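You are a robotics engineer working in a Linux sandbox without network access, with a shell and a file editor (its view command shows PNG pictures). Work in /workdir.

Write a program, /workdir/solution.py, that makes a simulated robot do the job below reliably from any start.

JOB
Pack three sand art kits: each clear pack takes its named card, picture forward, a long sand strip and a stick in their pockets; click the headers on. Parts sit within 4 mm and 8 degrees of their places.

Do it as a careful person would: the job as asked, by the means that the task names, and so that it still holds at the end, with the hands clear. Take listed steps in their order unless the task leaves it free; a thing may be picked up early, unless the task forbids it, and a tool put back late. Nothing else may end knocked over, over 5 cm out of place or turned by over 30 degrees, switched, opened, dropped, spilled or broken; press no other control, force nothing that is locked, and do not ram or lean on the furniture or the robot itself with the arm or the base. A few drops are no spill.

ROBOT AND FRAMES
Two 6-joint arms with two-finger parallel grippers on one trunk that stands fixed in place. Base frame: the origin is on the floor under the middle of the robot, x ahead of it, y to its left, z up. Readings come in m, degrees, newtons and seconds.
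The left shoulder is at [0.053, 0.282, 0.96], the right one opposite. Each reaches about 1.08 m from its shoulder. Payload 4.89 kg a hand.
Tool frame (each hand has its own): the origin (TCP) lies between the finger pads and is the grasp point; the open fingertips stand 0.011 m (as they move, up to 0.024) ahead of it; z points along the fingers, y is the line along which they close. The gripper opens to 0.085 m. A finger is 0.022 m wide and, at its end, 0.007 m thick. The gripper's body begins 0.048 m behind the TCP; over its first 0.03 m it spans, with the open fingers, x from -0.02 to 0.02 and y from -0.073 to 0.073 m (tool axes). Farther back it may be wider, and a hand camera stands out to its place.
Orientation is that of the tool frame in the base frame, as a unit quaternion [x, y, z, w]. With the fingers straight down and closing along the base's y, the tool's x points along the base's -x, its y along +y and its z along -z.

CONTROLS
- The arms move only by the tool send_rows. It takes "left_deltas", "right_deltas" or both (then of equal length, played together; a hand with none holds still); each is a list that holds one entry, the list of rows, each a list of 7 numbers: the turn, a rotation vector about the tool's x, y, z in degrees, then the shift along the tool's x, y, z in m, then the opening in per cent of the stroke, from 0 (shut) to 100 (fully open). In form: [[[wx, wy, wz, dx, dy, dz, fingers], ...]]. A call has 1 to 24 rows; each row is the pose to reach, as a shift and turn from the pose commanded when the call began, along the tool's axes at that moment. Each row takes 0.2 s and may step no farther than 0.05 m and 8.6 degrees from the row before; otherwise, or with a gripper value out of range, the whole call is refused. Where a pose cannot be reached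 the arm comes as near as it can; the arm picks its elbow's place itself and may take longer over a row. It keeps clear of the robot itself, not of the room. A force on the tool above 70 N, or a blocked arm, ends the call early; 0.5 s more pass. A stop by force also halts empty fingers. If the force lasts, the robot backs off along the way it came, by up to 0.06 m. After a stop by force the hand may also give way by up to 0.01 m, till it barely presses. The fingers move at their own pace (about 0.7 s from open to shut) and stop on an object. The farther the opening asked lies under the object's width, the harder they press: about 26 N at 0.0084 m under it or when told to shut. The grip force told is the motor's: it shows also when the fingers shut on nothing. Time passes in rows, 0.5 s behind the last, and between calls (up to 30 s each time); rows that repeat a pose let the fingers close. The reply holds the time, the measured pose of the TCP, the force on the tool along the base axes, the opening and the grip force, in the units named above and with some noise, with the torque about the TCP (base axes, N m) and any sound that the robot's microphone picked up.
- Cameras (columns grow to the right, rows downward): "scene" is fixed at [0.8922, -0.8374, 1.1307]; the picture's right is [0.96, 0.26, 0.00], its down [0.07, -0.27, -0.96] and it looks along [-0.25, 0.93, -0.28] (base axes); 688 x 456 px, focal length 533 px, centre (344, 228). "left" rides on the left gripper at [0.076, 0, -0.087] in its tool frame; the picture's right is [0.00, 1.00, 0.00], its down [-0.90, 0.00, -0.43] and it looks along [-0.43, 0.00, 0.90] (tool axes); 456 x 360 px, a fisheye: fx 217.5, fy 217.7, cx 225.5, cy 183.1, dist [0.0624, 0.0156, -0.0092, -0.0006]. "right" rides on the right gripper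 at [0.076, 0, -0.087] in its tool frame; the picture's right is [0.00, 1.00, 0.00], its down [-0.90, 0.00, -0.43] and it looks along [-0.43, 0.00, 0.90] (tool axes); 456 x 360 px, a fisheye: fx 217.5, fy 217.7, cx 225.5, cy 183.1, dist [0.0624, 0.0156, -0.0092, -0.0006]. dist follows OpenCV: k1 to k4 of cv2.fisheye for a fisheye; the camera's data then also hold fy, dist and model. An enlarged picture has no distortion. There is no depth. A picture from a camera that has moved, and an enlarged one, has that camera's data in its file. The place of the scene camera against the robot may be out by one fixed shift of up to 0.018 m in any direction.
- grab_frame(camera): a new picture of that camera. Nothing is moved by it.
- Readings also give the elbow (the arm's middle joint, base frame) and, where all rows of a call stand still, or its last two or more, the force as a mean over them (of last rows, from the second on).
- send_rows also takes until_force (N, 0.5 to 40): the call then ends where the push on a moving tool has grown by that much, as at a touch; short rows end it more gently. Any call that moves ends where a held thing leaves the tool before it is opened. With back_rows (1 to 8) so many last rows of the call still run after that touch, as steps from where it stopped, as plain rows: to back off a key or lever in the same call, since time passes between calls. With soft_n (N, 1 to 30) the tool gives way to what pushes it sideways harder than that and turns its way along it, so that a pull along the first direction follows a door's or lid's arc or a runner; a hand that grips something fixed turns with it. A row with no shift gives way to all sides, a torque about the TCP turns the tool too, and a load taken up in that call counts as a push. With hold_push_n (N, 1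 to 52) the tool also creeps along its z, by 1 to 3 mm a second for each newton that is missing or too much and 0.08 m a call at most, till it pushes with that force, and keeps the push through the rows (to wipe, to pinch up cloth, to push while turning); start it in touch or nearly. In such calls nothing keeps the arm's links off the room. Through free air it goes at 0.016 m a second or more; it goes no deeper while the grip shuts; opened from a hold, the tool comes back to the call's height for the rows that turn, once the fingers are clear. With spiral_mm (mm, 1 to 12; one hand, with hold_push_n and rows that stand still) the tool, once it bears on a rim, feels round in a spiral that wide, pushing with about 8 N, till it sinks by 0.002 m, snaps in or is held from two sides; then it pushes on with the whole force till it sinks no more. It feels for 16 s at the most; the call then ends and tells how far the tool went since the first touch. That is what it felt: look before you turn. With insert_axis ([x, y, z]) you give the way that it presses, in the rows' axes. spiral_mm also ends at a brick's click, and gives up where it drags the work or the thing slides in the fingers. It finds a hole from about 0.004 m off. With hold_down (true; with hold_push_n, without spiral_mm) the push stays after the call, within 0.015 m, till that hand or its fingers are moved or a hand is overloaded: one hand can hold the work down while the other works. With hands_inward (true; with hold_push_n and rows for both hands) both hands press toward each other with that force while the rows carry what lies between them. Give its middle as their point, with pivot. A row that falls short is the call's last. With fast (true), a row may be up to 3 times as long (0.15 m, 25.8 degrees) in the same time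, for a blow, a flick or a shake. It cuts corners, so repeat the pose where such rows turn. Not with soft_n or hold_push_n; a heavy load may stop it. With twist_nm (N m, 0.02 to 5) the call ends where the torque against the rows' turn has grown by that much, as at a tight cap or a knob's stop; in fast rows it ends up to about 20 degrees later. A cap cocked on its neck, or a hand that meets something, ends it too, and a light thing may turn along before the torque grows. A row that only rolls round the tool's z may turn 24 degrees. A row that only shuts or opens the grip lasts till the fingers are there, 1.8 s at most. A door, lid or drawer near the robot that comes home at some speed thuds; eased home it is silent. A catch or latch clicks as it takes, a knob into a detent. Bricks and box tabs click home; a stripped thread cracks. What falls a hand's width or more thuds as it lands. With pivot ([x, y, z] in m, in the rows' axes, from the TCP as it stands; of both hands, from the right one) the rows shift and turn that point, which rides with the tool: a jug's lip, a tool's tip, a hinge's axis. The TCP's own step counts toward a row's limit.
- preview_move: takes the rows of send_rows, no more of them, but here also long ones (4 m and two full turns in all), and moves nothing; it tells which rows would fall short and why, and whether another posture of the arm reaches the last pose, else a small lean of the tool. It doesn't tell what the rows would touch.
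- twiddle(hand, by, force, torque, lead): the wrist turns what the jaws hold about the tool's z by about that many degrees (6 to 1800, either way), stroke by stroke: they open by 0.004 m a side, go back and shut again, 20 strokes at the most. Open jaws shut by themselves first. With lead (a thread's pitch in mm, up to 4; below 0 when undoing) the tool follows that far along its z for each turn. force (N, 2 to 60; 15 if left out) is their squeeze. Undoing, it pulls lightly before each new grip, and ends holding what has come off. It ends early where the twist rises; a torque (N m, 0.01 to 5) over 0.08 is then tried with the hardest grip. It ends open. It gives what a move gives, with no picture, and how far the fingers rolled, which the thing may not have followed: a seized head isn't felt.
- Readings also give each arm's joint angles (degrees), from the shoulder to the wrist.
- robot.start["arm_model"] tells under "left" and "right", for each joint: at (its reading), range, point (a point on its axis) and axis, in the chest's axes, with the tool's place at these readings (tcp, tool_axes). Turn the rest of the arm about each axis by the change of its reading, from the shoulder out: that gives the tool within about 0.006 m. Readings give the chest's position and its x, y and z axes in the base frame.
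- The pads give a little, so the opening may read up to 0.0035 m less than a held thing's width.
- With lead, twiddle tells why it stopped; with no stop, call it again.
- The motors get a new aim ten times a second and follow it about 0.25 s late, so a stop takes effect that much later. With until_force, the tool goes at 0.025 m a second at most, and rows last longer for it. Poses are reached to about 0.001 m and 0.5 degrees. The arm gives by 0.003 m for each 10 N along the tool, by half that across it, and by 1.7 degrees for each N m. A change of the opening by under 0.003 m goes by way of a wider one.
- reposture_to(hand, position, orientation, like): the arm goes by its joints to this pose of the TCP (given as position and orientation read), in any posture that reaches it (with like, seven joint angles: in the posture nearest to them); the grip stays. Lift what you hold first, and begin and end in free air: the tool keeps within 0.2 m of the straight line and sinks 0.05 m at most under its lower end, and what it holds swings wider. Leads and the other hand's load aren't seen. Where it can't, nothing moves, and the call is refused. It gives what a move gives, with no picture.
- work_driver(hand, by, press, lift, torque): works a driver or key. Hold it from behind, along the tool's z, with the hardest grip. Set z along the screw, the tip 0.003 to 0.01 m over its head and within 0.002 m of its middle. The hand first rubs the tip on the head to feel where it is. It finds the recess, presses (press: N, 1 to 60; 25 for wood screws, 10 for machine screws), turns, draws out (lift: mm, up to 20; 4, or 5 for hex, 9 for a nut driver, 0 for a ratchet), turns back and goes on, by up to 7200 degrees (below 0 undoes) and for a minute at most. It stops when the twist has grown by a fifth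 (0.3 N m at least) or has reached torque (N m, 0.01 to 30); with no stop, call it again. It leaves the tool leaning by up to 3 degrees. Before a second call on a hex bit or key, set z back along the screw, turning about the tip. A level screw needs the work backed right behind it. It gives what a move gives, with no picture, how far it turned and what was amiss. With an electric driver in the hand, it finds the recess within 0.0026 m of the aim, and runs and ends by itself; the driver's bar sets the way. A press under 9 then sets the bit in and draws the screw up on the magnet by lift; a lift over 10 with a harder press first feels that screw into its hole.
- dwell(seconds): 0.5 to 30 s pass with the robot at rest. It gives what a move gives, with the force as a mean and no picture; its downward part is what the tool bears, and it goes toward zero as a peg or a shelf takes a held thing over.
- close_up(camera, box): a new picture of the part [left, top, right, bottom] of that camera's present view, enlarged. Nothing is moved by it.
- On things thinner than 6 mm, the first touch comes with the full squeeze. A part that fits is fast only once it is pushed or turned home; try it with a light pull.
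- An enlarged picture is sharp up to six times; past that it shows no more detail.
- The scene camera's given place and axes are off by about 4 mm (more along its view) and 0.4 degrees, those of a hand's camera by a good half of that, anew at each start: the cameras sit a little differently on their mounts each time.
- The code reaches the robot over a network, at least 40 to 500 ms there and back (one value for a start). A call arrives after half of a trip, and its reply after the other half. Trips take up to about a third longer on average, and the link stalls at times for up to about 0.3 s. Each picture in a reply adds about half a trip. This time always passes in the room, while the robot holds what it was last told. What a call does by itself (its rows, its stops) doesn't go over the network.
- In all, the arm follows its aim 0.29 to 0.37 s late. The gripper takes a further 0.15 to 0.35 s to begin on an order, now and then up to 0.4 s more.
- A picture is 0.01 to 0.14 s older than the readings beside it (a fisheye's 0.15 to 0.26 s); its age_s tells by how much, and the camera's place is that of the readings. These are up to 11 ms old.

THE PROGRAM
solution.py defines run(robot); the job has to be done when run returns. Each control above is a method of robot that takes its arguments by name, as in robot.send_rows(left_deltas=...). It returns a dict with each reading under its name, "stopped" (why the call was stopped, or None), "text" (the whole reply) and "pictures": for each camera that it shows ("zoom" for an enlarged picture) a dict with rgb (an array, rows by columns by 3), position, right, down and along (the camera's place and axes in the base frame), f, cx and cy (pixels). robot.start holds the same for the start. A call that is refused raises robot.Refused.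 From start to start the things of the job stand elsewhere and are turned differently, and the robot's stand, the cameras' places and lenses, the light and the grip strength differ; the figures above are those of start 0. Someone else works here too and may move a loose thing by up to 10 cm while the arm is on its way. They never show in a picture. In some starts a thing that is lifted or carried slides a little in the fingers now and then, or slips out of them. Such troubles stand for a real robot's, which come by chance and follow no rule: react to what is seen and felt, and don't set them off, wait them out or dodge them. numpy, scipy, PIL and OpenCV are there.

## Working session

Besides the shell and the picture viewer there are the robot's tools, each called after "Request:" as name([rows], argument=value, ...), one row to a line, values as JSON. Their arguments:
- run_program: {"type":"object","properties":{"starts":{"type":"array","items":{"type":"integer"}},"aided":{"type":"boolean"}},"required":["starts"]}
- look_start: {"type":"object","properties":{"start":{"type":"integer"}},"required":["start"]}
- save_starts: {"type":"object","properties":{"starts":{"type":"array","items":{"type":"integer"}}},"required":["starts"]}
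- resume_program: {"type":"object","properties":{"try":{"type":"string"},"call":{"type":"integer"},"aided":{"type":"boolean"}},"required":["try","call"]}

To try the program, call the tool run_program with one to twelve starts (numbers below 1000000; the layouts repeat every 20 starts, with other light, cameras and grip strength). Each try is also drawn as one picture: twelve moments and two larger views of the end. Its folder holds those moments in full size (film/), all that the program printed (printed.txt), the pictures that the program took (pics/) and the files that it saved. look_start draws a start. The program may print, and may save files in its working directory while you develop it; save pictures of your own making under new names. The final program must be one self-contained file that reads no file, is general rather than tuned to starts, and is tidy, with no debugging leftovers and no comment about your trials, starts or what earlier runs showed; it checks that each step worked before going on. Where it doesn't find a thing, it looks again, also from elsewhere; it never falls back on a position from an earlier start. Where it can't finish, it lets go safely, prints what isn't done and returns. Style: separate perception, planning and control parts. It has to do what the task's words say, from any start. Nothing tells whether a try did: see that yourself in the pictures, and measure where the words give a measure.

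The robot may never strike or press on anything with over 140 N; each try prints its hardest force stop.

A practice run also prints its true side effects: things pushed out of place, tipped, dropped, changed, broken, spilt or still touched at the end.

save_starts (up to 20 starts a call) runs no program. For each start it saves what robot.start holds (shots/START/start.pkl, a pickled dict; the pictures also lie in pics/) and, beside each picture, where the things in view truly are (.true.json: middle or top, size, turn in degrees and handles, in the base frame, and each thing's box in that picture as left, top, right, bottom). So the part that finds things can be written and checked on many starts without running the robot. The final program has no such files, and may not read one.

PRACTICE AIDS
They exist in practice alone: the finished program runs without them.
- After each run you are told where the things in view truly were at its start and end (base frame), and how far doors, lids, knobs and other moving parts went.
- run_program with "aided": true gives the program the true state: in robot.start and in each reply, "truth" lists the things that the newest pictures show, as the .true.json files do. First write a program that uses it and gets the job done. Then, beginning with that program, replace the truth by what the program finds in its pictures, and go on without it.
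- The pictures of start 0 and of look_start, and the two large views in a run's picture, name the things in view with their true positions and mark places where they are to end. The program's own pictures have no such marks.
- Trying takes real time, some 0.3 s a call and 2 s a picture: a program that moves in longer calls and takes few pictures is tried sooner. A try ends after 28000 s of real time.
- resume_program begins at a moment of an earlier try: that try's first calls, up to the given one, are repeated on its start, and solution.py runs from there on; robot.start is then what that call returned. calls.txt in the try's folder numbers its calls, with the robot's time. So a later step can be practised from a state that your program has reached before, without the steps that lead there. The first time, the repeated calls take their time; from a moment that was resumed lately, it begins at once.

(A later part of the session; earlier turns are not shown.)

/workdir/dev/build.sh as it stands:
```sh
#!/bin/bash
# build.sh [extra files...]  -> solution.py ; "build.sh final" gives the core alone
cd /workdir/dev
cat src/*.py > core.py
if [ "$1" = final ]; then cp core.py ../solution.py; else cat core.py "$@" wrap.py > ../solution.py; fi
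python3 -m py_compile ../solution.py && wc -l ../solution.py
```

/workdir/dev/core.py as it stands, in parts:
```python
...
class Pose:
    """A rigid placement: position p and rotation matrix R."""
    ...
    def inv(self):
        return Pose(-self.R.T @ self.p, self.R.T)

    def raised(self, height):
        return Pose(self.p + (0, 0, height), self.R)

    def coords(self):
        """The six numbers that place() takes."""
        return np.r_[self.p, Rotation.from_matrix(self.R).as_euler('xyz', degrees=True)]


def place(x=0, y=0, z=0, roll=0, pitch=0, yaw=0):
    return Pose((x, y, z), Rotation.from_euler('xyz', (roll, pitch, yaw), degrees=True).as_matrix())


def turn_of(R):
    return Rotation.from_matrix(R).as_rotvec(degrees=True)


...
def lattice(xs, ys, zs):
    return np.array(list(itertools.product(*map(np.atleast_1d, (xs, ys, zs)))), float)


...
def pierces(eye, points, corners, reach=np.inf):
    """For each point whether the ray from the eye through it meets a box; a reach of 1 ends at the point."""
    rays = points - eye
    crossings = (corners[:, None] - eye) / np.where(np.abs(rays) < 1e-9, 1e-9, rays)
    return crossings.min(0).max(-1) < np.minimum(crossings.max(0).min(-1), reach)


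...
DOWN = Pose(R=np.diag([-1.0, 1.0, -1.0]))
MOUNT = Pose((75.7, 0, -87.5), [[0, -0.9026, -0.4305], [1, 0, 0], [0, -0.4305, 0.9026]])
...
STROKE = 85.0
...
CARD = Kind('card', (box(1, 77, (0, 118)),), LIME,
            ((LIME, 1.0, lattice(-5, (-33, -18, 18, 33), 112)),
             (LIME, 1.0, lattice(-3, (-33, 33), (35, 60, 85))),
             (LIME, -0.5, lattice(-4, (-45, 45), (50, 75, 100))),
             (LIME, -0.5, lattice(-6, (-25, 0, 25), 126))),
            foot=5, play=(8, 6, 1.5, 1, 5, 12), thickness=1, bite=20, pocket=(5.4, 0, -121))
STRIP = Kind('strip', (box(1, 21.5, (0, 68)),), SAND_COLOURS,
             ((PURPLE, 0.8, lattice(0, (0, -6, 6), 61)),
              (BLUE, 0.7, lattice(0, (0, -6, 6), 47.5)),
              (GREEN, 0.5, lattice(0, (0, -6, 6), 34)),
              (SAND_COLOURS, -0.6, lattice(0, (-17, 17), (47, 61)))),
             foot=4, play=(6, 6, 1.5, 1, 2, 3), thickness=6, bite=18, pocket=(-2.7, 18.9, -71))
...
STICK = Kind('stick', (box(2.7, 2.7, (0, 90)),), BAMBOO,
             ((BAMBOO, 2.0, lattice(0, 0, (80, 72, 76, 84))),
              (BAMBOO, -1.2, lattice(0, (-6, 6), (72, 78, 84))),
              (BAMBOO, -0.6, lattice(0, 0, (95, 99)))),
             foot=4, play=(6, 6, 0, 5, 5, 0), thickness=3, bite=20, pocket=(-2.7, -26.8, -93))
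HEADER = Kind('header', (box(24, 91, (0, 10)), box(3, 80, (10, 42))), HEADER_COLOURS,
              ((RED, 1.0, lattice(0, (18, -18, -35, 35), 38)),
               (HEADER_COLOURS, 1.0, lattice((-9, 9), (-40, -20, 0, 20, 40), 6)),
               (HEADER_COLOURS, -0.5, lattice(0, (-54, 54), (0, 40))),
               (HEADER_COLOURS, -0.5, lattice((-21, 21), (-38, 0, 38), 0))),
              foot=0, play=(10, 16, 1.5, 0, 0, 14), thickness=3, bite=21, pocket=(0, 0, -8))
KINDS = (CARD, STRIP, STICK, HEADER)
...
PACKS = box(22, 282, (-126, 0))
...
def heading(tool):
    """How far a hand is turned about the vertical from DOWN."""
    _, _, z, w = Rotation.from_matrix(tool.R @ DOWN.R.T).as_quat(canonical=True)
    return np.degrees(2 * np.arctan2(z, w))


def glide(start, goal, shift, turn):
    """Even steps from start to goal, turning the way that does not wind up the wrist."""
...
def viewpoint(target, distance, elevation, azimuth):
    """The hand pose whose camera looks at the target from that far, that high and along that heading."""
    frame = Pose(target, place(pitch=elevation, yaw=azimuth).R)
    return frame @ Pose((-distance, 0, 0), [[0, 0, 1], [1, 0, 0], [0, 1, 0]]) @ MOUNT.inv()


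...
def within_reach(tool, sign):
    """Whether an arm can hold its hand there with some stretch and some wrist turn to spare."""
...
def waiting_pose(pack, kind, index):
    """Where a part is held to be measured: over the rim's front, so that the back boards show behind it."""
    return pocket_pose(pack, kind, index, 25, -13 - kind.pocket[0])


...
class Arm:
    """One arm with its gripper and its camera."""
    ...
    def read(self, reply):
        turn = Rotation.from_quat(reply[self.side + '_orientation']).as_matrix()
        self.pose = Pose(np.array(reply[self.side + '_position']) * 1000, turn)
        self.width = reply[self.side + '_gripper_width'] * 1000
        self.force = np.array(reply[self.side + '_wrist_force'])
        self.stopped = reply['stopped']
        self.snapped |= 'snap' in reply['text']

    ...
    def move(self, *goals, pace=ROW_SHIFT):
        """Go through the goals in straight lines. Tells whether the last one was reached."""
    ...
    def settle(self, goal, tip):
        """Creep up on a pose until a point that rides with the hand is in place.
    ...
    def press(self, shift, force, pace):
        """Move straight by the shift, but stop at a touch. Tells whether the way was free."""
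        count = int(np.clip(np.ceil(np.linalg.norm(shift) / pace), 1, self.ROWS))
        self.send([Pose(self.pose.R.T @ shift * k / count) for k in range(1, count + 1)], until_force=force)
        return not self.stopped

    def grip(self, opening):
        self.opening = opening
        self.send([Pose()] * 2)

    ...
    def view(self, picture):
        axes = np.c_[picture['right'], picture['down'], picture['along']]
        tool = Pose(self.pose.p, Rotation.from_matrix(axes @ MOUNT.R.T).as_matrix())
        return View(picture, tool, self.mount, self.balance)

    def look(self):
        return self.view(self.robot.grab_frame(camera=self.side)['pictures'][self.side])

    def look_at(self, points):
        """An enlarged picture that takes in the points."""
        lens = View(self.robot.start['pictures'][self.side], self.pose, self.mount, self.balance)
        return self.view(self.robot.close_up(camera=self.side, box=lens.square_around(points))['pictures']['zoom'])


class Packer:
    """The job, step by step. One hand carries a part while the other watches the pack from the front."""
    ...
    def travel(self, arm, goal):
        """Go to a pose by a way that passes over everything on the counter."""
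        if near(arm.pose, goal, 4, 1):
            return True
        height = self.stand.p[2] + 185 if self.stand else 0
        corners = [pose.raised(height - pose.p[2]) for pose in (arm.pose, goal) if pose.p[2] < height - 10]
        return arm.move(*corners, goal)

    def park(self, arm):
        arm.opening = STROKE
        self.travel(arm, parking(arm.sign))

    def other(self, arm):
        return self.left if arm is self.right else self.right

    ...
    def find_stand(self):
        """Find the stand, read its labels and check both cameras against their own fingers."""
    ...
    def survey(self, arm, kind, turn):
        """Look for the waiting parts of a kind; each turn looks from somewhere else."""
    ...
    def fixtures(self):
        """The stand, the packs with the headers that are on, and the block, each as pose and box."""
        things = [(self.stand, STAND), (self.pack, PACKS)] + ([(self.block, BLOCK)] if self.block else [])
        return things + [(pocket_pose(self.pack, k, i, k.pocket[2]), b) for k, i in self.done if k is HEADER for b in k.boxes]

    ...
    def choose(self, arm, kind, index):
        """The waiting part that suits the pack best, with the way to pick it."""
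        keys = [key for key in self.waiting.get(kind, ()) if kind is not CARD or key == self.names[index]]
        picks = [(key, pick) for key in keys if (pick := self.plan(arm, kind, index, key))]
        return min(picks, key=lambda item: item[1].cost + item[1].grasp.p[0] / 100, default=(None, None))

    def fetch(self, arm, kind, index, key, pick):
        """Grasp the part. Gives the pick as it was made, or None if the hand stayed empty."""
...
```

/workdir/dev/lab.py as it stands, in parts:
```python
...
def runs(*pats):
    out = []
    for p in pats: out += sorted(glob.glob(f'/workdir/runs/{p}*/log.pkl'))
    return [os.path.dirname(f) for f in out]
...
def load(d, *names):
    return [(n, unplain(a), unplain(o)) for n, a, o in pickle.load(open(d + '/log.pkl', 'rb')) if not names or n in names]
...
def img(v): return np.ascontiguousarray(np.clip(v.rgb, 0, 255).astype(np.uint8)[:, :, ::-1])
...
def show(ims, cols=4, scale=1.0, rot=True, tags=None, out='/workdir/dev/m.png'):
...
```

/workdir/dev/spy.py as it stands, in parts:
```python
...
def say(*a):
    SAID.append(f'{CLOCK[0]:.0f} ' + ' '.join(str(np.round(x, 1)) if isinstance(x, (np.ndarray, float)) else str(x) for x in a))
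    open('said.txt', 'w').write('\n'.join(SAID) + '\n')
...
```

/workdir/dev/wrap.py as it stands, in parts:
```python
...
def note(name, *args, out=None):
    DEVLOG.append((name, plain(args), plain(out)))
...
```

View /workdir/dev/m.png

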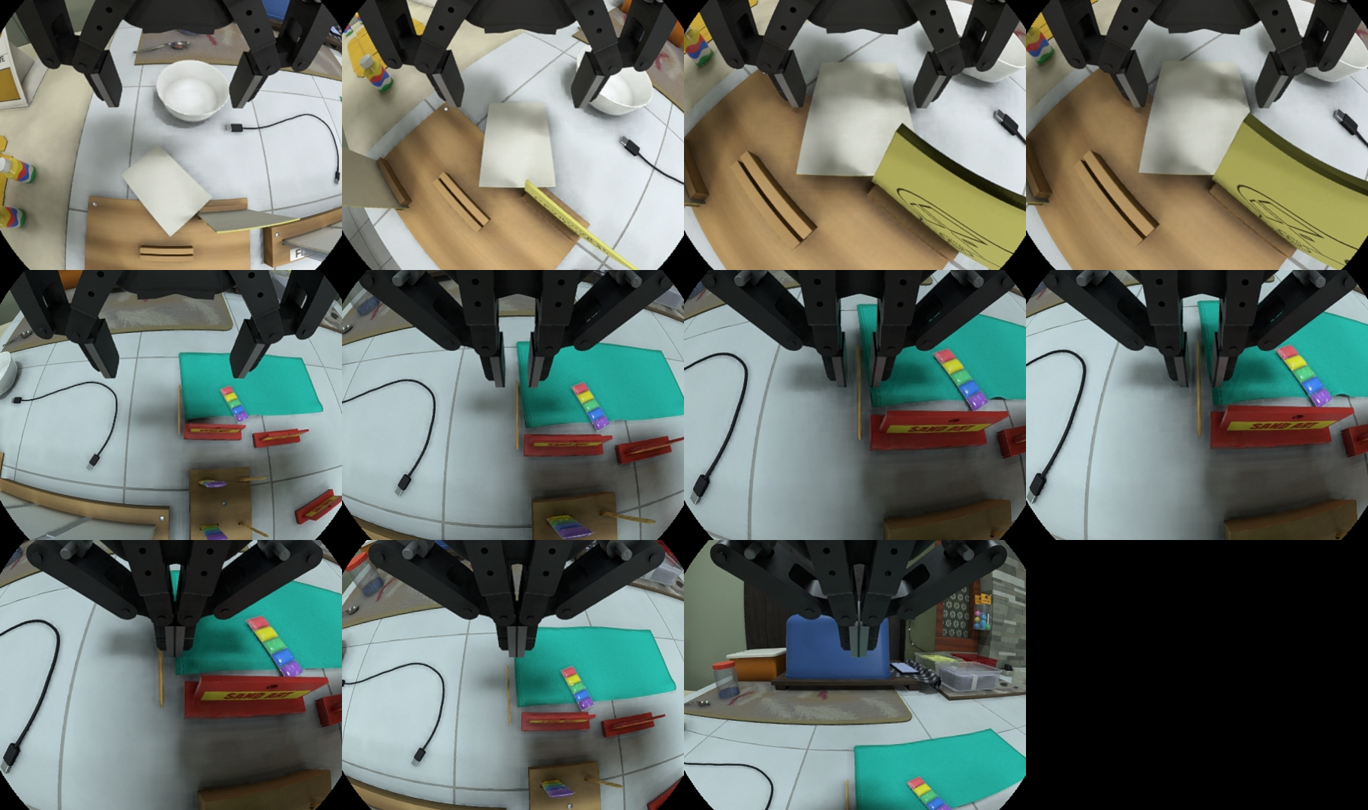

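```bash
cd /workdir; cat > dev/exp2.py <<'E'
import random
def vantage_points(target, sign, blockers):
    tools = [viewpoint(target, 340, elevation, azimuth) for elevation in (80, 62) for azimuth in sorted(range(-120, 121, 20), key=abs)]
    ring = target + lattice((-15, 15), (-15, 15), 3)
    tools = [t for t in tools if within_reach(t, sign)]
    def seen(t):
        eye = (t @ MOUNT).p
        return np.mean(~np.any([pierces(p.inv() @ eye, p.inv() @ ring, c, 1) for p, c in blockers], axis=0))
    best = max([seen(t) for t in tools], default=0)
    tools = [t for t in tools if seen(t) >= best]
    chosen = tools[:1]
    while tools and len(chosen) < 3:
        chosen.append(max(tools, key=lambda t: min(np.linalg.norm((t @ MOUNT).p - (c @ MOUNT).p) - 0.5 * abs(heading(t)) for c in chosen)))
    return sorted(chosen, key=heading)
_send = Arm.send
def send(self, steps, **options):
    at = getattr(self, 'drop_at', None)
    if at is None or at >= len(steps):
        if at is not None: self.drop_at -= len(steps)
        return _send(self, steps, **options)
    rows = [[*map(float, turn_of(s.R)), *map(float, s.p / 1000), 100 * (self.drop_open if k >= at else 0) / STROKE] for k, s in enumerate(steps)]
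    self.drop_at = None
    self.dropped_from = self.pose @ steps[at]
    self.read(self.robot.send_rows(**{self.side + '_deltas': [rows]}, **options))
Arm.send = send
def run(robot):
    P = Packer(robot); P.find_stand()
    rnd = random.Random(int(abs(robot.start['left_wrist_force'][0] * 1e4) + P.stand.p[0] * 1000))
    known = []
    note('stand', P.stand, P.pack)
    for kind in KINDS:
        carrier = P.left if kind is CARD else P.right
        P.park(P.other(carrier))
        P.waiting[kind] = P.survey(carrier, kind, 0)
    for kind, index in itertools.product(KINDS, range(3)):
        arm = P.left if kind is CARD else P.right
        P.park(P.other(arm))
        key, pick = P.choose(arm, kind, index)
        pick = pick and P.fetch(arm, kind, index, key, pick)
        if not pick: continue
        del P.waiting[kind][key]
        arm.move(pick.way[0], pace=10)
        goal = waiting_pose(P.pack, kind, index) @ pick.hold
        n = len(glide(arm.pose, pick.way[1], 40, 7)) + 2 + len(glide(pick.way[1], goal, 40, 7)) + 2
        arm.drop_at, arm.drop_open = rnd.randrange(n - 1), kind.thickness + 10
        arm.move(pick.way[1]); arm.move(goal); arm.grip(0)
        at = arm.dropped_from.p
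        arm.opening = STROKE
        P.travel(arm, viewpoint((min(at[0], 800), at[1], 760), 420, 72, 0))
        r = robot.grab_frame(camera=arm.side)
        T = [t for t in r['truth'] if kind.name in t['name'] and (t['tilt'] > 12 or t['foot_top_z'][0] > 0.79) and not any(np.linalg.norm(np.subtract(t['centre'], k)) < 0.01 for k in known)]
        rel = lambda c: np.round(np.array(c) - P.pack.p * (1, 1, 0) - (0, 0, 760)).astype(int).tolist()
        note('drop', kind, index, at, r['truth'], arm.view(r['pictures'][arm.side]), P.fixtures())
        if not T:
            say('DROP', kind.name, index, 'from', rel(at), 'not seen'); continue
        T = min(T, key=lambda t: np.linalg.norm(np.array(t['centre']) * 1000 - at)); known.append(T['centre'])
        c = np.array(T['centre']) * 1000
        say('DROP', kind.name, index, 'from', rel(at), 'to', rel(c), 'yaw', T['yaw'], 'tilt', T['tilt'], T['foot_top_z'])
        if c[2] < 700: continue
        target = np.r_[c[:2] + [rnd.uniform(-12, 12), rnd.uniform(-12, 12)], 768]
        eye = P.left if c[1] > 0 else P.right
        if eye is not arm: P.park(arm)
        views = []
        for tool in vantage_points(target, eye.sign, [(P.pack, PACKS)]):
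            P.travel(eye, tool)
            half = 0.5 * kind.height + 35
            views.append(eye.look_at(target + lattice((-half, half), (-half, half), 0)))
        r = robot.grab_frame(camera=eye.side)
        note('fallen', kind, target, views, T, r['truth'], P.fixtures())
E
dev/build.sh spy.py exp2.py
```

```text
1295 ../solution.py
```

Request:
run_program(starts=[100,101,103,107,113,116], aided=true)

```text
start 100: the program ran to its end; ended at 571 s after 267 calls; force stops 0; side effects: kit strip on the floor; kit header on the floor; picture: runs/019_start100/film.png
truly, at the start (base frame, m): fish card middle [0.759, 0.42, 0.824], turned -90.0 degrees; car card middle [0.815, 0.342, 0.824], turned -90.0 degrees; deer card middle [0.703, 0.498, 0.824], turned -90.0 degrees; long sand strip middle [0.702, -0.095, 0.798], turned -90.0 degrees; long bamboo stick middle [0.704, -0.139, 0.809], turned -90.0 degrees; long sand strip middle [0.762, -0.095, 0.798], turned -90.0 degrees; long bamboo stick middle [0.764, -0.139, 0.809], turned -90.0 degrees; long sand strip middle [0.822, -0.095, 0.798], turned -90.0 degrees; long bamboo stick middle [0.824, -0.139, 0.809], turned -90.0 degrees; red header middle [0.881, -0.175, 0.781], turned -116.0 degrees; red header middle [0.893, -0.309, 0.781], turned 95.0 degrees; red header middle [0.756, -0.225, 0.781], turned 57.0 degrees; clear triple pack middle [0.756, 0.115, 0.829], turned -90.0 degrees; small usb plug middle [0.846, 0.077, 0.763], turned -30.0 degrees
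truly, at the end (base frame, m): fish card middle [0.667, 0.225, 0.761], turned -90.0 degrees; car card middle [0.783, 0.285, 0.814], turned -51.0 degrees; deer card middle [0.764, 0.419, 0.782], turned -89.0 degrees; long sand strip middle [0.7, -0.096, 0.798], turned -90.0 degrees; long bamboo stick middle [0.688, 0.085, 0.761], turned -27.0 degrees; long sand strip middle [0.778, -0.08, 0.787], turned -7.0 degrees; long bamboo stick middle [0.74, -0.016, 0.787], turned -167.0 degrees; long sand strip middle [0.485, -0.22, 0.011], turned 142.0 degrees; long bamboo stick middle [0.773, -0.165, 0.761], turned 92.0 degrees; red header middle [0.888, -0.175, 0.781], turned -123.0 degrees; red header middle [0.868, -0.009, 0.768], turned 100.0 degrees; red header middle [0.335, 0.198, 0.008], turned 37.0 degrees; clear triple pack middle [0.755, 0.115, 0.829], turned -90.0 degrees; small usb plug middle [0.846, 0.077, 0.763], turned -30.0 degrees; green mat middle [0.998, -0.214, 0.761]; usb lead middle [0.953, 0.133, 0.762]

start 101: the program ran to its end; ended at 512 s after 198 calls; force stops 0; side effects: kit card deer on the floor; kit stick on the floor; kit header on the floor; picture: runs/019_start101/film.png
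truly, at the start (base frame, m): fish card middle [0.709, 0.42, 0.824], turned -90.0 degrees; car card middle [0.765, 0.342, 0.824], turned -90.0 degrees; deer card middle [0.653, 0.498, 0.824], turned -90.0 degrees; long sand strip middle [0.652, -0.095, 0.798], turned -90.0 degrees; long bamboo stick middle [0.654, -0.139, 0.809], turned -90.0 degrees; long sand strip middle [0.712, -0.095, 0.798], turned -90.0 degrees; long bamboo stick middle [0.714, -0.139, 0.809], turned -90.0 degrees; long sand strip middle [0.772, -0.095, 0.798], turned -90.0 degrees; long bamboo stick middle [0.774, -0.139, 0.809], turned -90.0 degrees; red header middle [0.709, -0.244, 0.781], turned -24.0 degrees; red header middle [0.803, -0.346, 0.781], turned -48.0 degrees; red header middle [0.833, -0.208, 0.781], turned 83.0 degrees; clear triple pack middle [0.706, 0.115, 0.829], turned -90.0 degrees; small usb plug middle [0.796, 0.077, 0.763], turned -30.0 degrees
truly, at the end (base frame, m): fish card middle [0.707, 0.406, 0.782], turned -131.0 degrees; car card middle [0.603, 0.122, 0.761], turned -90.0 degrees; long sand strip middle [0.652, -0.096, 0.798], turned -90.0 degrees; long sand strip middle [0.711, -0.083, 0.808], turned -90.0 degrees; long bamboo stick middle [0.662, -0.184, 0.761], turned 99.0 degrees; long sand strip middle [0.721, -0.028, 0.82], turned -127.0 degrees; long bamboo stick middle [0.622, 0.026, 0.761], turned -107.0 degrees; red header middle [0.465, -0.132, 0.008], turned -30.0 degrees; red header middle [0.713, -0.363, 0.781], turned -39.0 degrees; red header middle [0.833, -0.208, 0.781], turned 83.0 degrees; green mat middle [0.948, -0.214, 0.761]; clear triple pack middle [0.706, 0.115, 0.829], turned -90.0 degrees

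start 103: the program ran to its end; ended at 462 s after 219 calls; force stops 0; side effects: kit strip on the floor; kit header on the floor; picture: runs/019_start103/film.png
truly, at the start (base frame, m): fish card middle [0.659, 0.27, 0.824], turned -90.0 degrees; car card middle [0.715, 0.192, 0.824], turned -90.0 degrees; deer card middle [0.603, 0.348, 0.824], turned -90.0 degrees; long sand strip middle [0.602, -0.245, 0.798], turned -90.0 degrees; long bamboo stick middle [0.604, -0.289, 0.809], turned -90.0 degrees; long sand strip middle [0.662, -0.245, 0.798], turned -90.0 degrees; long bamboo stick middle [0.664, -0.289, 0.809], turned -90.0 degrees; long sand strip middle [0.722, -0.245, 0.798], turned -90.0 degrees; long bamboo stick middle [0.724, -0.289, 0.809], turned -90.0 degrees; red header middle [0.796, -0.26, 0.781], turned 87.0 degrees; red header middle [0.653, -0.442, 0.781], turned 102.0 degrees; red header middle [0.781, -0.374, 0.781], turned 91.0 degrees; clear triple pack middle [0.656, -0.035, 0.829], turned -90.0 degrees
truly, at the end (base frame, m): fish card middle [0.604, 0.239, 0.766], turned -176.0 degrees; car card middle [0.714, 0.19, 0.824], turned -90.0 degrees; deer card middle [0.631, 0.209, 0.776], turned 178.0 degrees; long sand strip middle [0.601, -0.245, 0.798], turned -90.0 degrees; long bamboo stick middle [0.624, -0.065, 0.761], turned 0.0 degrees; long sand strip middle [0.723, -0.238, 0.807], turned -90.0 degrees; long bamboo stick middle [0.654, -0.202, 0.761], turned 80.0 degrees; red header middle [0.574, -0.117, 0.768], turned 15.0 degrees; red header middle [0.656, -0.367, 0.781], turned 113.0 degrees; clear triple pack middle [0.655, -0.035, 0.829], turned -90.0 degrees; small usb plug middle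 [0.746, -0.073, 0.763], turned -30.0 degrees; usb lead middle [0.853, -0.017, 0.762]; bottle middle [0.67, 0.561, 0.778], turned -180.0 degrees; green mat middle [0.898, -0.364, 0.761]

start 107: the program ran to its end; ended at 447 s after 216 calls; force stops 0; side effects: kit header on the floor; picture: runs/019_start107/film.png
truly, at the start (base frame, m): fish card middle [0.809, 0.37, 0.824], turned -90.0 degrees; car card middle [0.865, 0.292, 0.824], turned -90.0 degrees; deer card middle [0.753, 0.448, 0.824], turned -90.0 degrees; long sand strip middle [0.752, -0.145, 0.798], turned -90.0 degrees; long bamboo stick middle [0.754, -0.189, 0.809], turned -90.0 degrees; long sand strip middle [0.812, -0.145, 0.798], turned -90.0 degrees; long bamboo stick middle [0.814, -0.189, 0.809], turned -90.0 degrees; long sand strip middle [0.872, -0.145, 0.798], turned -90.0 degrees; long bamboo stick middle [0.874, -0.189, 0.809], turned -90.0 degrees; red header middle [0.727, -0.031, 0.781], turned 120.0 degrees; red header middle [0.803, -0.428, 0.781], turned -66.0 degrees; red header middle [0.909, -0.305, 0.781], turned 120.0 degrees; clear triple pack middle [0.806, 0.065, 0.829], turned -90.0 degrees
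truly, at the end (base frame, m): fish card middle [0.716, 0.197, 0.761], turned -89.0 degrees; car card middle [0.873, 0.29, 0.824], turned -90.0 degrees; deer card middle [0.809, 0.333, 0.782], turned -96.0 degrees; long sand strip middle [0.75, -0.145, 0.798], turned -90.0 degrees; long bamboo stick middle [0.755, -0.038, 0.761], turned 26.0 degrees; long sand strip middle [0.787, 0.09, 0.82], turned -93.0 degrees; long bamboo stick middle [0.814, -0.188, 0.809], turned -40.0 degrees; long sand strip middle [0.764, 0.004, 0.763], turned -2.0 degrees; long bamboo stick middle [0.94, -0.199, 0.762], turned -94.0 degrees; red header middle [0.6, -0.08, 0.021], turned 4.0 degrees; red header middle [0.925, -0.391, 0.768], turned -31.0 degrees; red header middle [0.906, -0.307, 0.781], turned 118.0 degrees; clear triple pack middle [0.806, 0.065, 0.829], turned -90.0 degrees; green mat middle [1.048, -0.264, 0.761]

start 113: the program ran to its end; ended at 465 s after 198 calls; force stops 0; side effects: kit card car on the floor; kit header on the floor; picture: runs/019_start113/film.png
truly, at the start (base frame, m): fish card middle [0.759, 0.22, 0.824], turned -90.0 degrees; car card middle [0.815, 0.142, 0.824], turned -90.0 degrees; deer card middle [0.703, 0.298, 0.824], turned -90.0 degrees; long sand strip middle [0.702, -0.295, 0.798], turned -90.0 degrees; long bamboo stick middle [0.704, -0.339, 0.809], turned -90.0 degrees; long sand strip middle [0.762, -0.295, 0.798], turned -90.0 degrees; long bamboo stick middle [0.764, -0.339, 0.809], turned -90.0 degrees; long sand strip middle [0.822, -0.295, 0.798], turned -90.0 degrees; long bamboo stick middle [0.824, -0.339, 0.809], turned -90.0 degrees; red header middle [0.695, -0.432, 0.781], turned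 -89.0 degrees; red header middle [0.763, -0.432, 0.781], turned -87.0 degrees; red header middle [0.848, -0.474, 0.781], turned 66.0 degrees; clear triple pack middle [0.756, -0.085, 0.829], turned -90.0 degrees
truly, at the end (base frame, m): fish card middle [0.705, 0.122, 0.766], turned -38.0 degrees; car card middle [0.434, -0.071, 0.001], turned -86.0 degrees; deer card middle [0.71, 0.304, 0.824], turned -90.0 degrees; long sand strip middle [0.677, -0.022, 0.763], turned -167.0 degrees; long bamboo stick middle [0.704, 0.042, 0.765], turned 168.0 degrees; long sand strip middle [0.759, -0.285, 0.795], turned -159.0 degrees; long bamboo stick middle [0.709, -0.062, 0.761], turned -157.0 degrees; long sand strip middle [0.82, -0.295, 0.798], turned -90.0 degrees; long bamboo stick middle [0.825, -0.336, 0.809], turned -84.0 degrees; red header middle [0.385, -0.297, 0.008], turned -106.0 degrees; red header middle [0.768, -0.429, 0.781], turned -72.0 degrees; red header middle [0.848, -0.474, 0.781], turned 66.0 degrees; bottle middle [0.77, 0.511, 0.778], turned -180.0 degrees; clear triple pack middle [0.756, -0.085, 0.829], turned -90.0 degrees; green mat middle [0.998, -0.414, 0.761]; bottle middle [0.86, 0.501, 0.778], turned -90.0 degrees
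truly, parts that move: yellow tray right inner wall turns from 90 (shut) to 0 (open) degrees: 0 at the start, 0 to 0 on the way, 0 at the end

start 116: the program ran to its end; ended at 448 s after 200 calls; force stops 0; side effects: kit card deer on the floor; kit stick on the floor; picture: runs/019_start116/film.png
truly, at the start (base frame, m): fish card middle [0.859, 0.32, 0.824], turned -90.0 degrees; car card middle [0.915, 0.242, 0.824], turned -90.0 degrees; deer card middle [0.803, 0.398, 0.824], turned -90.0 degrees; long sand strip middle [0.802, -0.195, 0.798], turned -90.0 degrees; long bamboo stick middle [0.804, -0.239, 0.809], turned -90.0 degrees; long sand strip middle [0.862, -0.195, 0.798], turned -90.0 degrees; long bamboo stick middle [0.864, -0.239, 0.809], turned -90.0 degrees; long sand strip middle [0.922, -0.195, 0.798], turned -90.0 degrees; long bamboo stick middle [0.924, -0.239, 0.809], turned -90.0 degrees; red header middle [0.922, -0.412, 0.781], turned 95.0 degrees; red header middle [0.849, -0.407, 0.781], turned -87.0 degrees; red header middle [0.791, -0.369, 0.781], turned -108.0 degrees
truly, at the end (base frame, m): fish card middle [0.826, 0.226, 0.777], turned -1.0 degrees; car card middle [0.781, 0.299, 0.77], turned 177.0 degrees; long sand strip middle [0.762, -0.127, 0.763], turned -89.0 degrees; long sand strip middle [0.837, 0.033, 0.82], turned -90.0 degrees; long bamboo stick middle [0.807, 0.062, 0.761], turned 177.0 degrees; long sand strip middle [0.86, -0.187, 0.787], turned -158.0 degrees; long bamboo stick middle [0.851, -0.183, 0.791], turned -157.0 degrees; red header middle [1.069, -0.078, 0.768], turned -157.0 degrees; red header middle [0.849, -0.407, 0.781], turned -87.0 degrees; red header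 middle [0.791, -0.369, 0.781], turned -108.0 degrees; clear triple pack middle [0.855, 0.015, 0.829], turned -90.0 degrees; small usb plug middle [0.946, -0.023, 0.763], turned -30.0 degrees
truly, parts that move: yellow tray right inner wall turns from 90 (shut) to 0 (open) degrees: 0 at the start, 0 to 0 on the way, 0 at the end
```

```bash
cd /workdir/runs; for k in card strip stick header; do grep -h "DROP $k" 019*/said.txt | cut -d' ' -f3-; done; cat 019*/printed.txt
```

```text
card 0 from [-18, 99, 278] to [-85, 110, 1] yaw -90.0 tilt 90 [0.76, 0.761]
card 1 from [40, 164, 276] to [30, 171, 54] yaw -54.0 tilt 34 [0.765, 0.863]
card 2 from [-43, 304, 278] to [12, 304, 22] yaw -89.0 tilt 90 [0.781, 0.782]
card 0 from [10, 307, 279] to [4, 291, 22] yaw -131.0 tilt 90 [0.781, 0.782]
card 1 from [-6, 34, 278] to [-100, 7, 1] yaw -90.0 tilt 90 [0.76, 0.761]
card 2 from [-47, 386, 279] to [-284, 172, -759] yaw 173.0 tilt 90 [0.0, 0.001]
card 0 from [-10, 168, 278] to [-50, 274, 6] yaw -176.0 tilt 90 [0.765, 0.766]
card 1 from [64, 230, 279] not seen
card 2 from [-44, 312, 278] to [-23, 244, 16] yaw 178.0 tilt 92 [0.765, 0.787]
card 0 from [-13, 134, 278] to [-86, 131, 1] yaw -89.0 tilt 90 [0.76, 0.761]
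card 1 from [66, 229, 279] not seen
card 2 from [-40, 275, 278] to [7, 267, 22] yaw -96.0 tilt 90 [0.781, 0.782]
card 0 from [-3, 236, 279] to [-48, 207, 6] yaw -38.0 tilt 90 [0.765, 0.766]
card 1 from [-18, 2, 278] to [-319, 14, -759] yaw -86.0 tilt 90 [0.0, 0.001]
card 2 from [-47, 391, 277] not seen
card 0 from [8, 306, 245] to [9, 214, 54] yaw -89.0 tilt 79 [0.765, 0.863]
card 1 from [10, 212, 277] to [-28, 210, 17] yaw -1.0 tilt 79 [0.765, 0.788]
card 2 from [-18, -85, 275] to [-83, -100, 10] yaw -91.0 tilt 106 [0.752, 0.787]
strip 0 from [-51, -219, 194] not seen
strip 1 from [9, -212, 230] to [27, -195, 27] yaw -8.0 tilt 90 [0.784, 0.79]
strip 2 from [5, -113, 230] to [-2, -95, 135] yaw -97.0 tilt 92 [0.89, 0.899]
strip 0 from [-51, -215, 161] to [-51, -217, 47] yaw -90.0 tilt 15 [0.771, 0.843]
strip 1 from [9, -213, 231] to [7, -198, 48] yaw -90.0 tilt 28 [0.773, 0.844]
strip 2 from [27, -146, 230] not seen
strip 0 from [-52, -212, 231] not seen
strip 1 from [-4, -98, 230] to [-277, -48, -757] yaw 127.0 tilt 90 [0.0, 0.006]
strip 2 from [69, -212, 231] to [69, -203, 47] yaw -90.0 tilt 16 [0.772, 0.843]
strip 0 from [-51, -220, 228] not seen
strip 1 from [-16, 15, 230] not seen
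strip 2 from [-17, -80, 230] to [-38, -62, 3] yaw -2.0 tilt 90 [0.76, 0.766]
strip 0 from [-17, 114, 230] to [-76, 63, 3] yaw -167.0 tilt 90 [0.76, 0.766]
strip 1 from [6, -173, 231] to [6, -200, 35] yaw -159.0 tilt 90 [0.784, 0.807]
strip 2 from [69, -212, 231] not seen
strip 0 from [-44, -152, 226] to [-92, -143, 3] yaw -89.0 tilt 90 [0.76, 0.766]
strip 1 from [-16, 13, 230] not seen
strip 2 from [2, -153, 231] to [6, -203, 27] yaw -158.0 tilt 90 [0.784, 0.79]
stick 0 from [-39, -154, 248] to [-64, -30, 1] yaw -27.0 tilt 90 [0.759, 0.764]
stick 1 from [1, -181, 250] to [-12, -131, 27] yaw -167.0 tilt 90 [0.785, 0.79]
stick 2 from [71, -258, 250] to [21, -280, 1] yaw 92.0 tilt 90 [0.759, 0.764]
stick 0 from [-43, -187, 252] to [-375, -3, -759] yaw 31.0 tilt 90 [-0.001, 0.004]
stick 1 from [10, -257, 216] to [-42, -299, 1] yaw 99.0 tilt 90 [0.759, 0.764]
stick 2 from [-17, -126, 250] to [-81, -89, 1] yaw -107.0 tilt 90 [0.759, 0.764]
stick 0 from [-37, -113, 249] to [-30, -30, 1] yaw 0.0 tilt 90 [0.759, 0.764]
stick 1 from [-8, -105, 250] to [-2, -124, 84] yaw 158.0 tilt 3 [0.799, 0.889]
stick 2 from [48, -226, 250] to [0, -167, 1] yaw 80.0 tilt 90 [0.759, 0.764]
stick 0 from [-44, -193, 249] to [-52, -108, 1] yaw -150.0 tilt 90 [0.759, 0.764]
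stick 1 from [10, -258, 250] not seen
stick 2 from [71, -257, 216] to [138, -265, 2] yaw -94.0 tilt 89 [0.759, 0.765]
stick 0 from [-21, 32, 250] to [-49, 127, 5] yaw 168.0 tilt 85 [0.759, 0.772]
stick 1 from [-13, -66, 250] to [-44, 23, 1] yaw -157.0 tilt 90 [0.759, 0.764]
stick 2 from [70, -257, 251] not seen
stick 0 from [-51, -267, 179] to [-339, -265, -759] yaw -69.0 tilt 90 [-0.001, 0.004]
stick 1 from [-13, -69, 250] to [-47, 46, 1] yaw 177.0 tilt 90 [0.759, 0.764]
stick 2 from [11, -231, 250] to [-3, -199, 31] yaw -157.0 tilt 90 [0.789, 0.794]
header 0 from [-10, -70, 200] to [-417, 83, -752] yaw 37.0 tilt 108 [-0.01, 0.026]
header 1 from [128, -291, 201] not seen
header 2 from [16, -164, 201] to [116, -124, 8] yaw 100.0 tilt 108 [0.75, 0.786]
header 0 from [2, -245, 202] to [-238, -247, -752] yaw -30.0 tilt 108 [-0.01, 0.026]
header 0 from [-2, -331, 200] not seen
header 1 from [-15, -2, 201] to [-242, -89, -752] yaw 78.0 tilt 108 [-0.01, 0.026]
header 2 from [-15, -99, 201] to [-80, -82, 8] yaw 15.0 tilt 108 [0.75, 0.786]
header 0 from [-79, -89, 200] not seen
header 1 from [1, -495, 202] to [123, -457, 8] yaw -31.0 tilt 108 [0.75, 0.786]
header 2 from [107, -372, 202] not seen
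header 1 from [-45, -158, 202] to [-368, -212, -752] yaw -106.0 tilt 108 [-0.01, 0.026]
header 2 from [9, -347, 202] not seen
header 1 from [8, -120, 201] to [215, -94, 8] yaw -157.0 tilt 108 [0.75, 0.786]
```

```bash
cd /workdir; cat > /tmp/a.py <<'E'
exec(open('/workdir/dev/lab.py').read())
kind=globals()[sys.argv[1]]
ims=[];tags=[]
for d in runs('019'):
    for n,a,o in load(d,'fallen'):
        if a[0] is kind:
            for v in a[2]:
                ims.append(cv2.resize(img(v),(215,215),interpolation=cv2.INTER_AREA)); tags.append(f"{d[-3:]} {a[3]['tilt']} {heading(v.tool):.0f}")
print(v.size, len(ims))
show(ims[:42],cols=6,tags=tags)
E
python3 /tmp/a.py CARD
```

```text
[456 456] 39
```

View /workdir/dev/m.png

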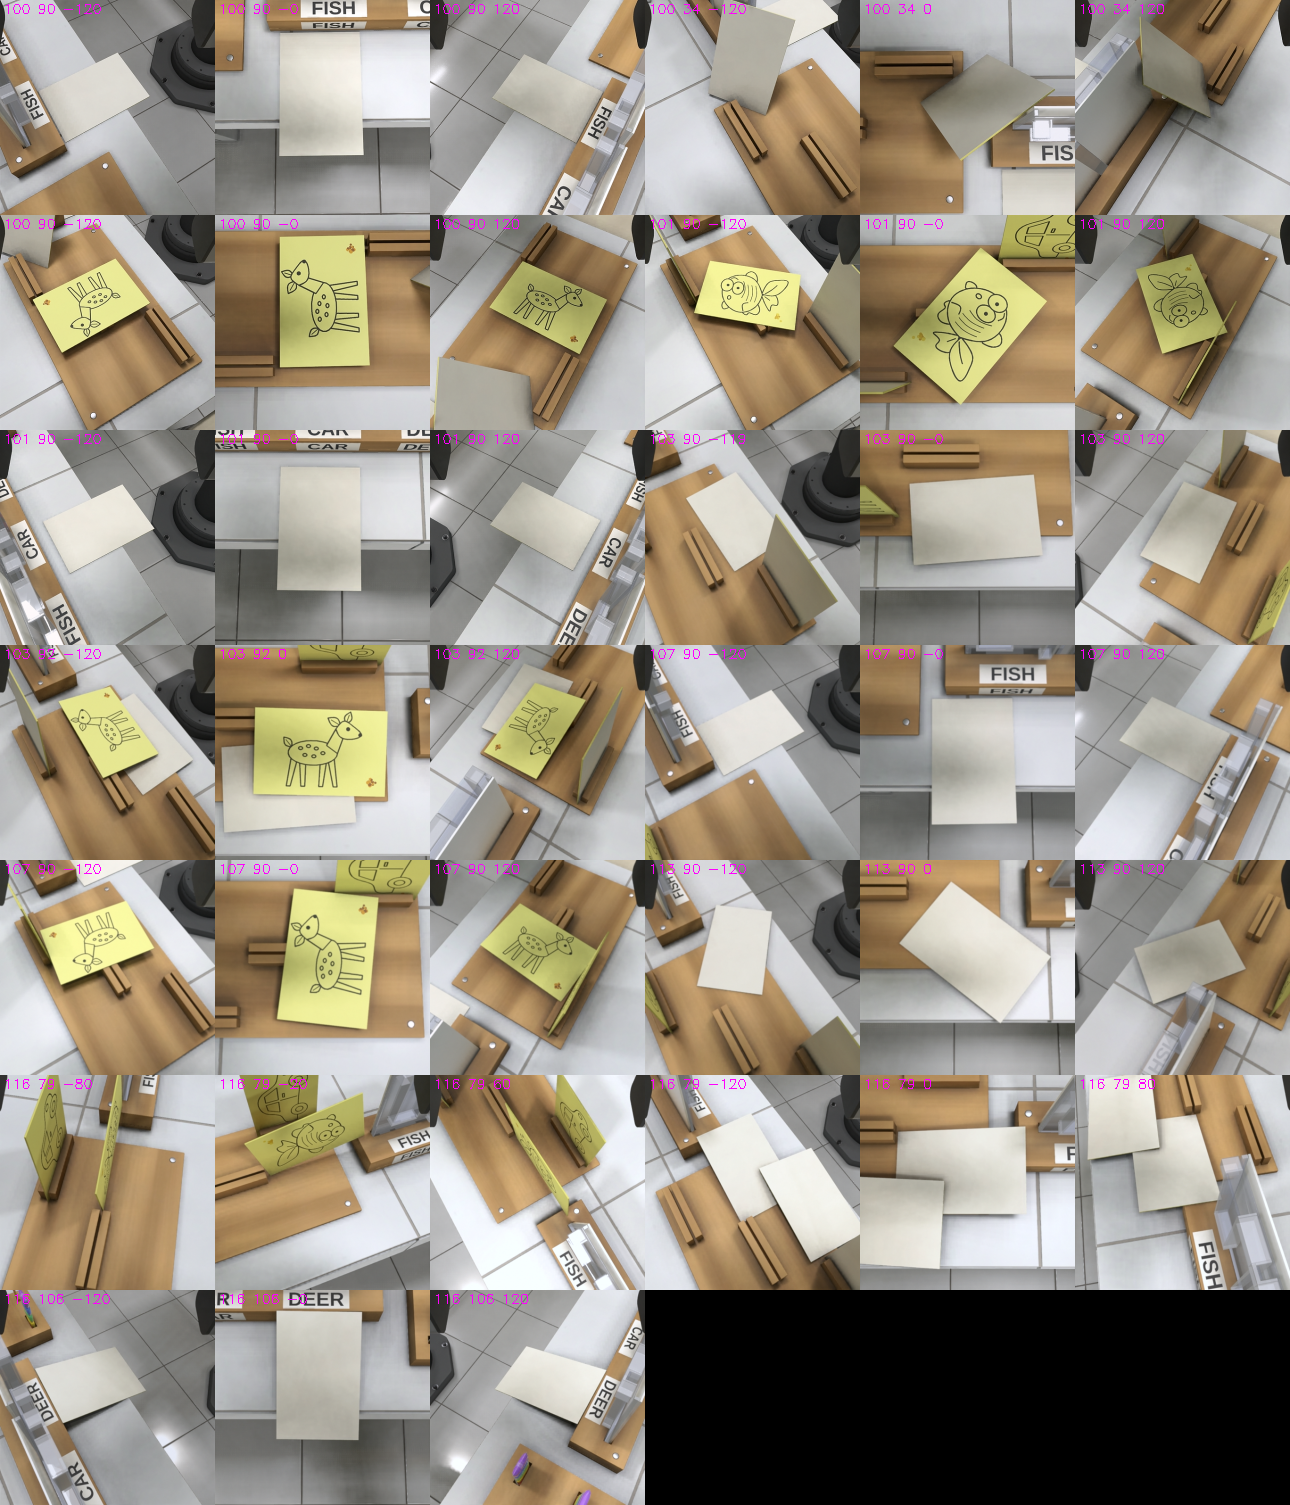

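```bash
cd /workdir; cat > /tmp/a.py <<'E'
exec(open('/workdir/dev/lab.py').read())
ims=[];tags=[]
for kind in (STICK,STRIP,HEADER):
  for d in runs('019'):
    for n,a,o in load(d,'fallen'):
        if a[0] is kind and a[2]:
            v=a[2][1]
            ims.append(cv2.resize(img(v),(225,225),interpolation=cv2.INTER_AREA)); tags.append(f"{d[-3:]} {a[3]['tilt']} {heading(v.tool):.0f}")
print(v.size, len(ims))
show(ims[:42],cols=6,tags=tags)
E
python3 /tmp/a.py
```

```text
[456 456] 27
```

View /workdir/dev/m.png

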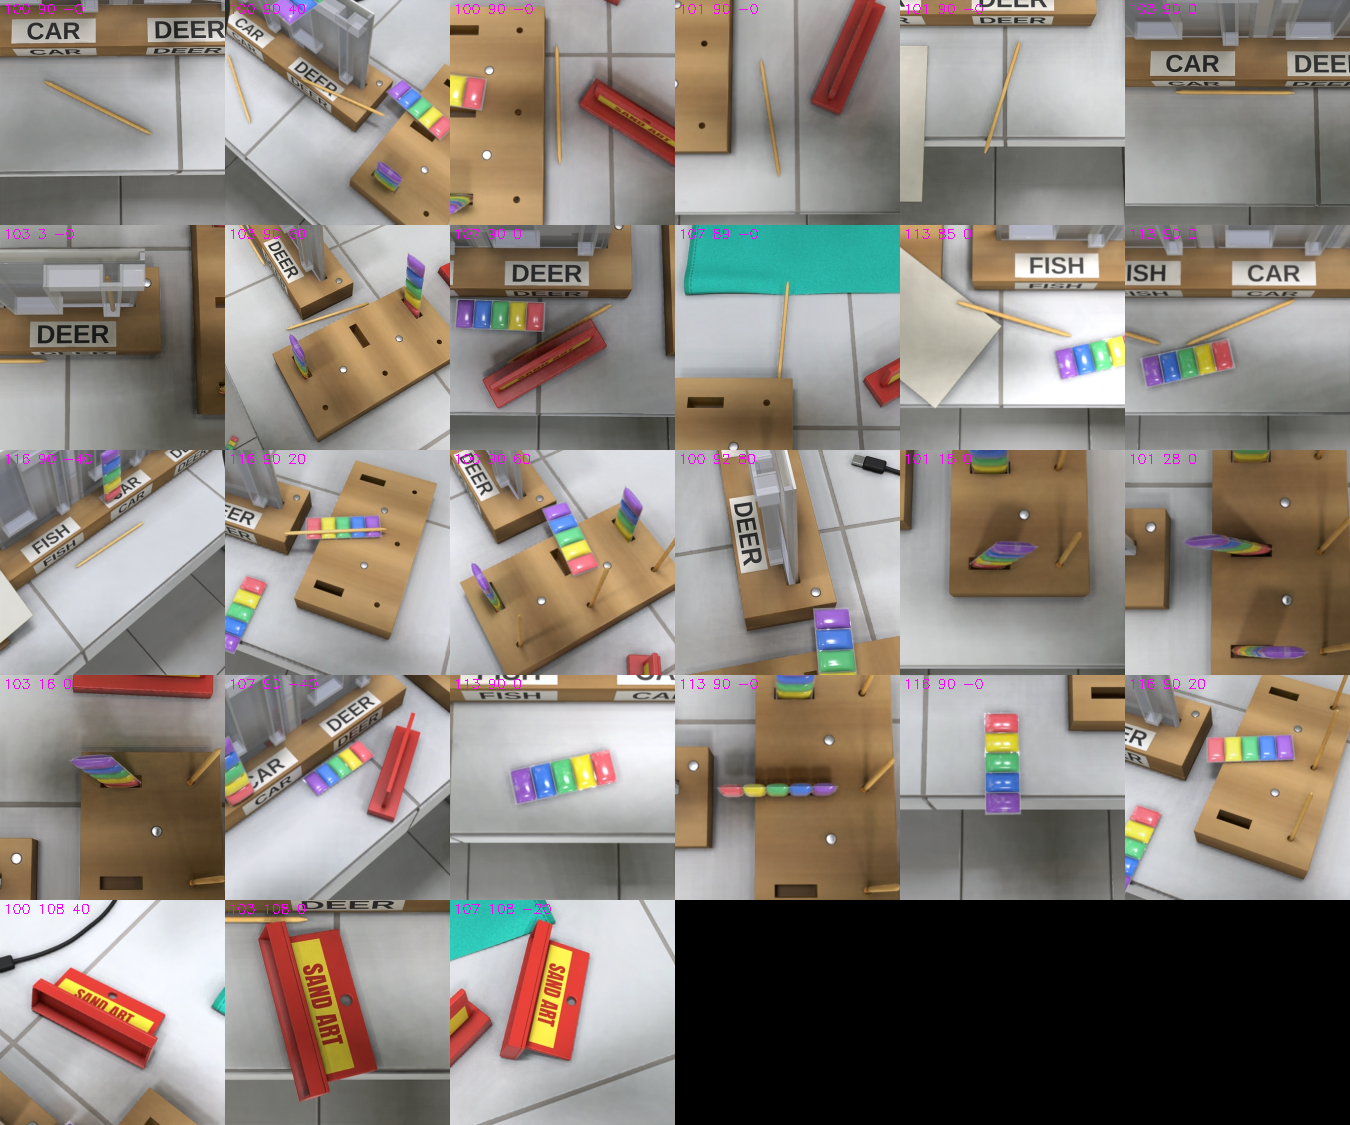

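```bash
cd /workdir; grep -m1 DROP runs/019_start100/said.txt; sed -n 52,72p runs/019_start100/calls.txt | tr '\n' ';'; cat > dev/exp1.py <<'E'
def run(robot):
    arm = Arm(robot, 'left')
    def truth(name='fish'):
        return [t for t in robot.grab_frame(camera=arm.side)['truth'] if name in t['name']][0]
    T = truth(); print(T)
    if T['centre'][2] < 0.7: return
    for force, shut in ((3, 68), (3, 73), (10, 68)):
        c = np.array(T['centre']) * 1000
        yaw = (T['yaw'] - 90 + 90) % 180 - 90
        g = place(*c[:2], 760, yaw=yaw) @ DOWN
        arm.opening = 85
        arm.move(g.raised(200), g.raised(16))
        arm.settle(g.raised(16), Pose())
        arm.press(np.array((0, 0, -12.)), force, 1.0)
        print('touch', arm.pose.coords(), arm.force, arm.width)
        arm.grip(shut)
        print('grip', arm.pose.p, arm.force, arm.width)
        arm.look()
        arm.move(arm.pose.raised(10), pace=3); print('up', arm.pose.p, arm.force, arm.width)
        arm.move(arm.pose.raised(30), pace=10); print('up', arm.pose.p, arm.force, arm.width)
        T = truth(); print(T)
        if T['centre'][2] > 0.78:
            arm.move(arm.pose.raised(150), arm.pose.raised(150) @ place(pitch=-60)); print(truth(), arm.width)
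            arm.move(g.raised(190), g.raised(16)); arm.grip(85)
        arm.move(g.raised(100)); T = truth(); print(T)
E
dev/build.sh spy.py exp1.py
```

```text
158 DROP card 0 from [-18, 99, 278] to [-85, 110, 1] yaw -90.0 tilt 90 [0.76, 0.761]
52 99.1 s send_rows;53 99.3 s close_up;54 101.6 s send_rows;55 101.7 s close_up;56 105.8 s send_rows;57 108.0 s send_rows;58 108.1 s grab_frame;59 111.8 s send_rows;60 111.9 s close_up;61 116.5 s send_rows;62 116.6 s close_up;63 121.6 s send_rows;64 121.8 s close_up;65 126.3 s send_rows;66 126.4 s close_up;67 130.5 s send_rows;68 130.6 s grab_frame;69 131.1 s close_up;70 131.8 s close_up;71 132.4 s close_up;72 135.1 s send_rows;1251 ../solution.py
```

```bash
cd /workdir; sed -n 78,92p runs/019_start100/calls.txt | tr '\n' ';'
```

```text
78 150.1 s send_rows;79 152.6 s send_rows;80 154.2 s send_rows;81 158.4 s send_rows;82 158.6 s grab_frame;83 163.8 s send_rows;84 163.9 s close_up;85 169.2 s send_rows;86 169.4 s close_up;87 174.8 s send_rows;88 174.9 s close_up;89 175.2 s grab_frame;90 180.8 s send_rows;91 183.8 s send_rows;92 186.1 s send_rows;
```

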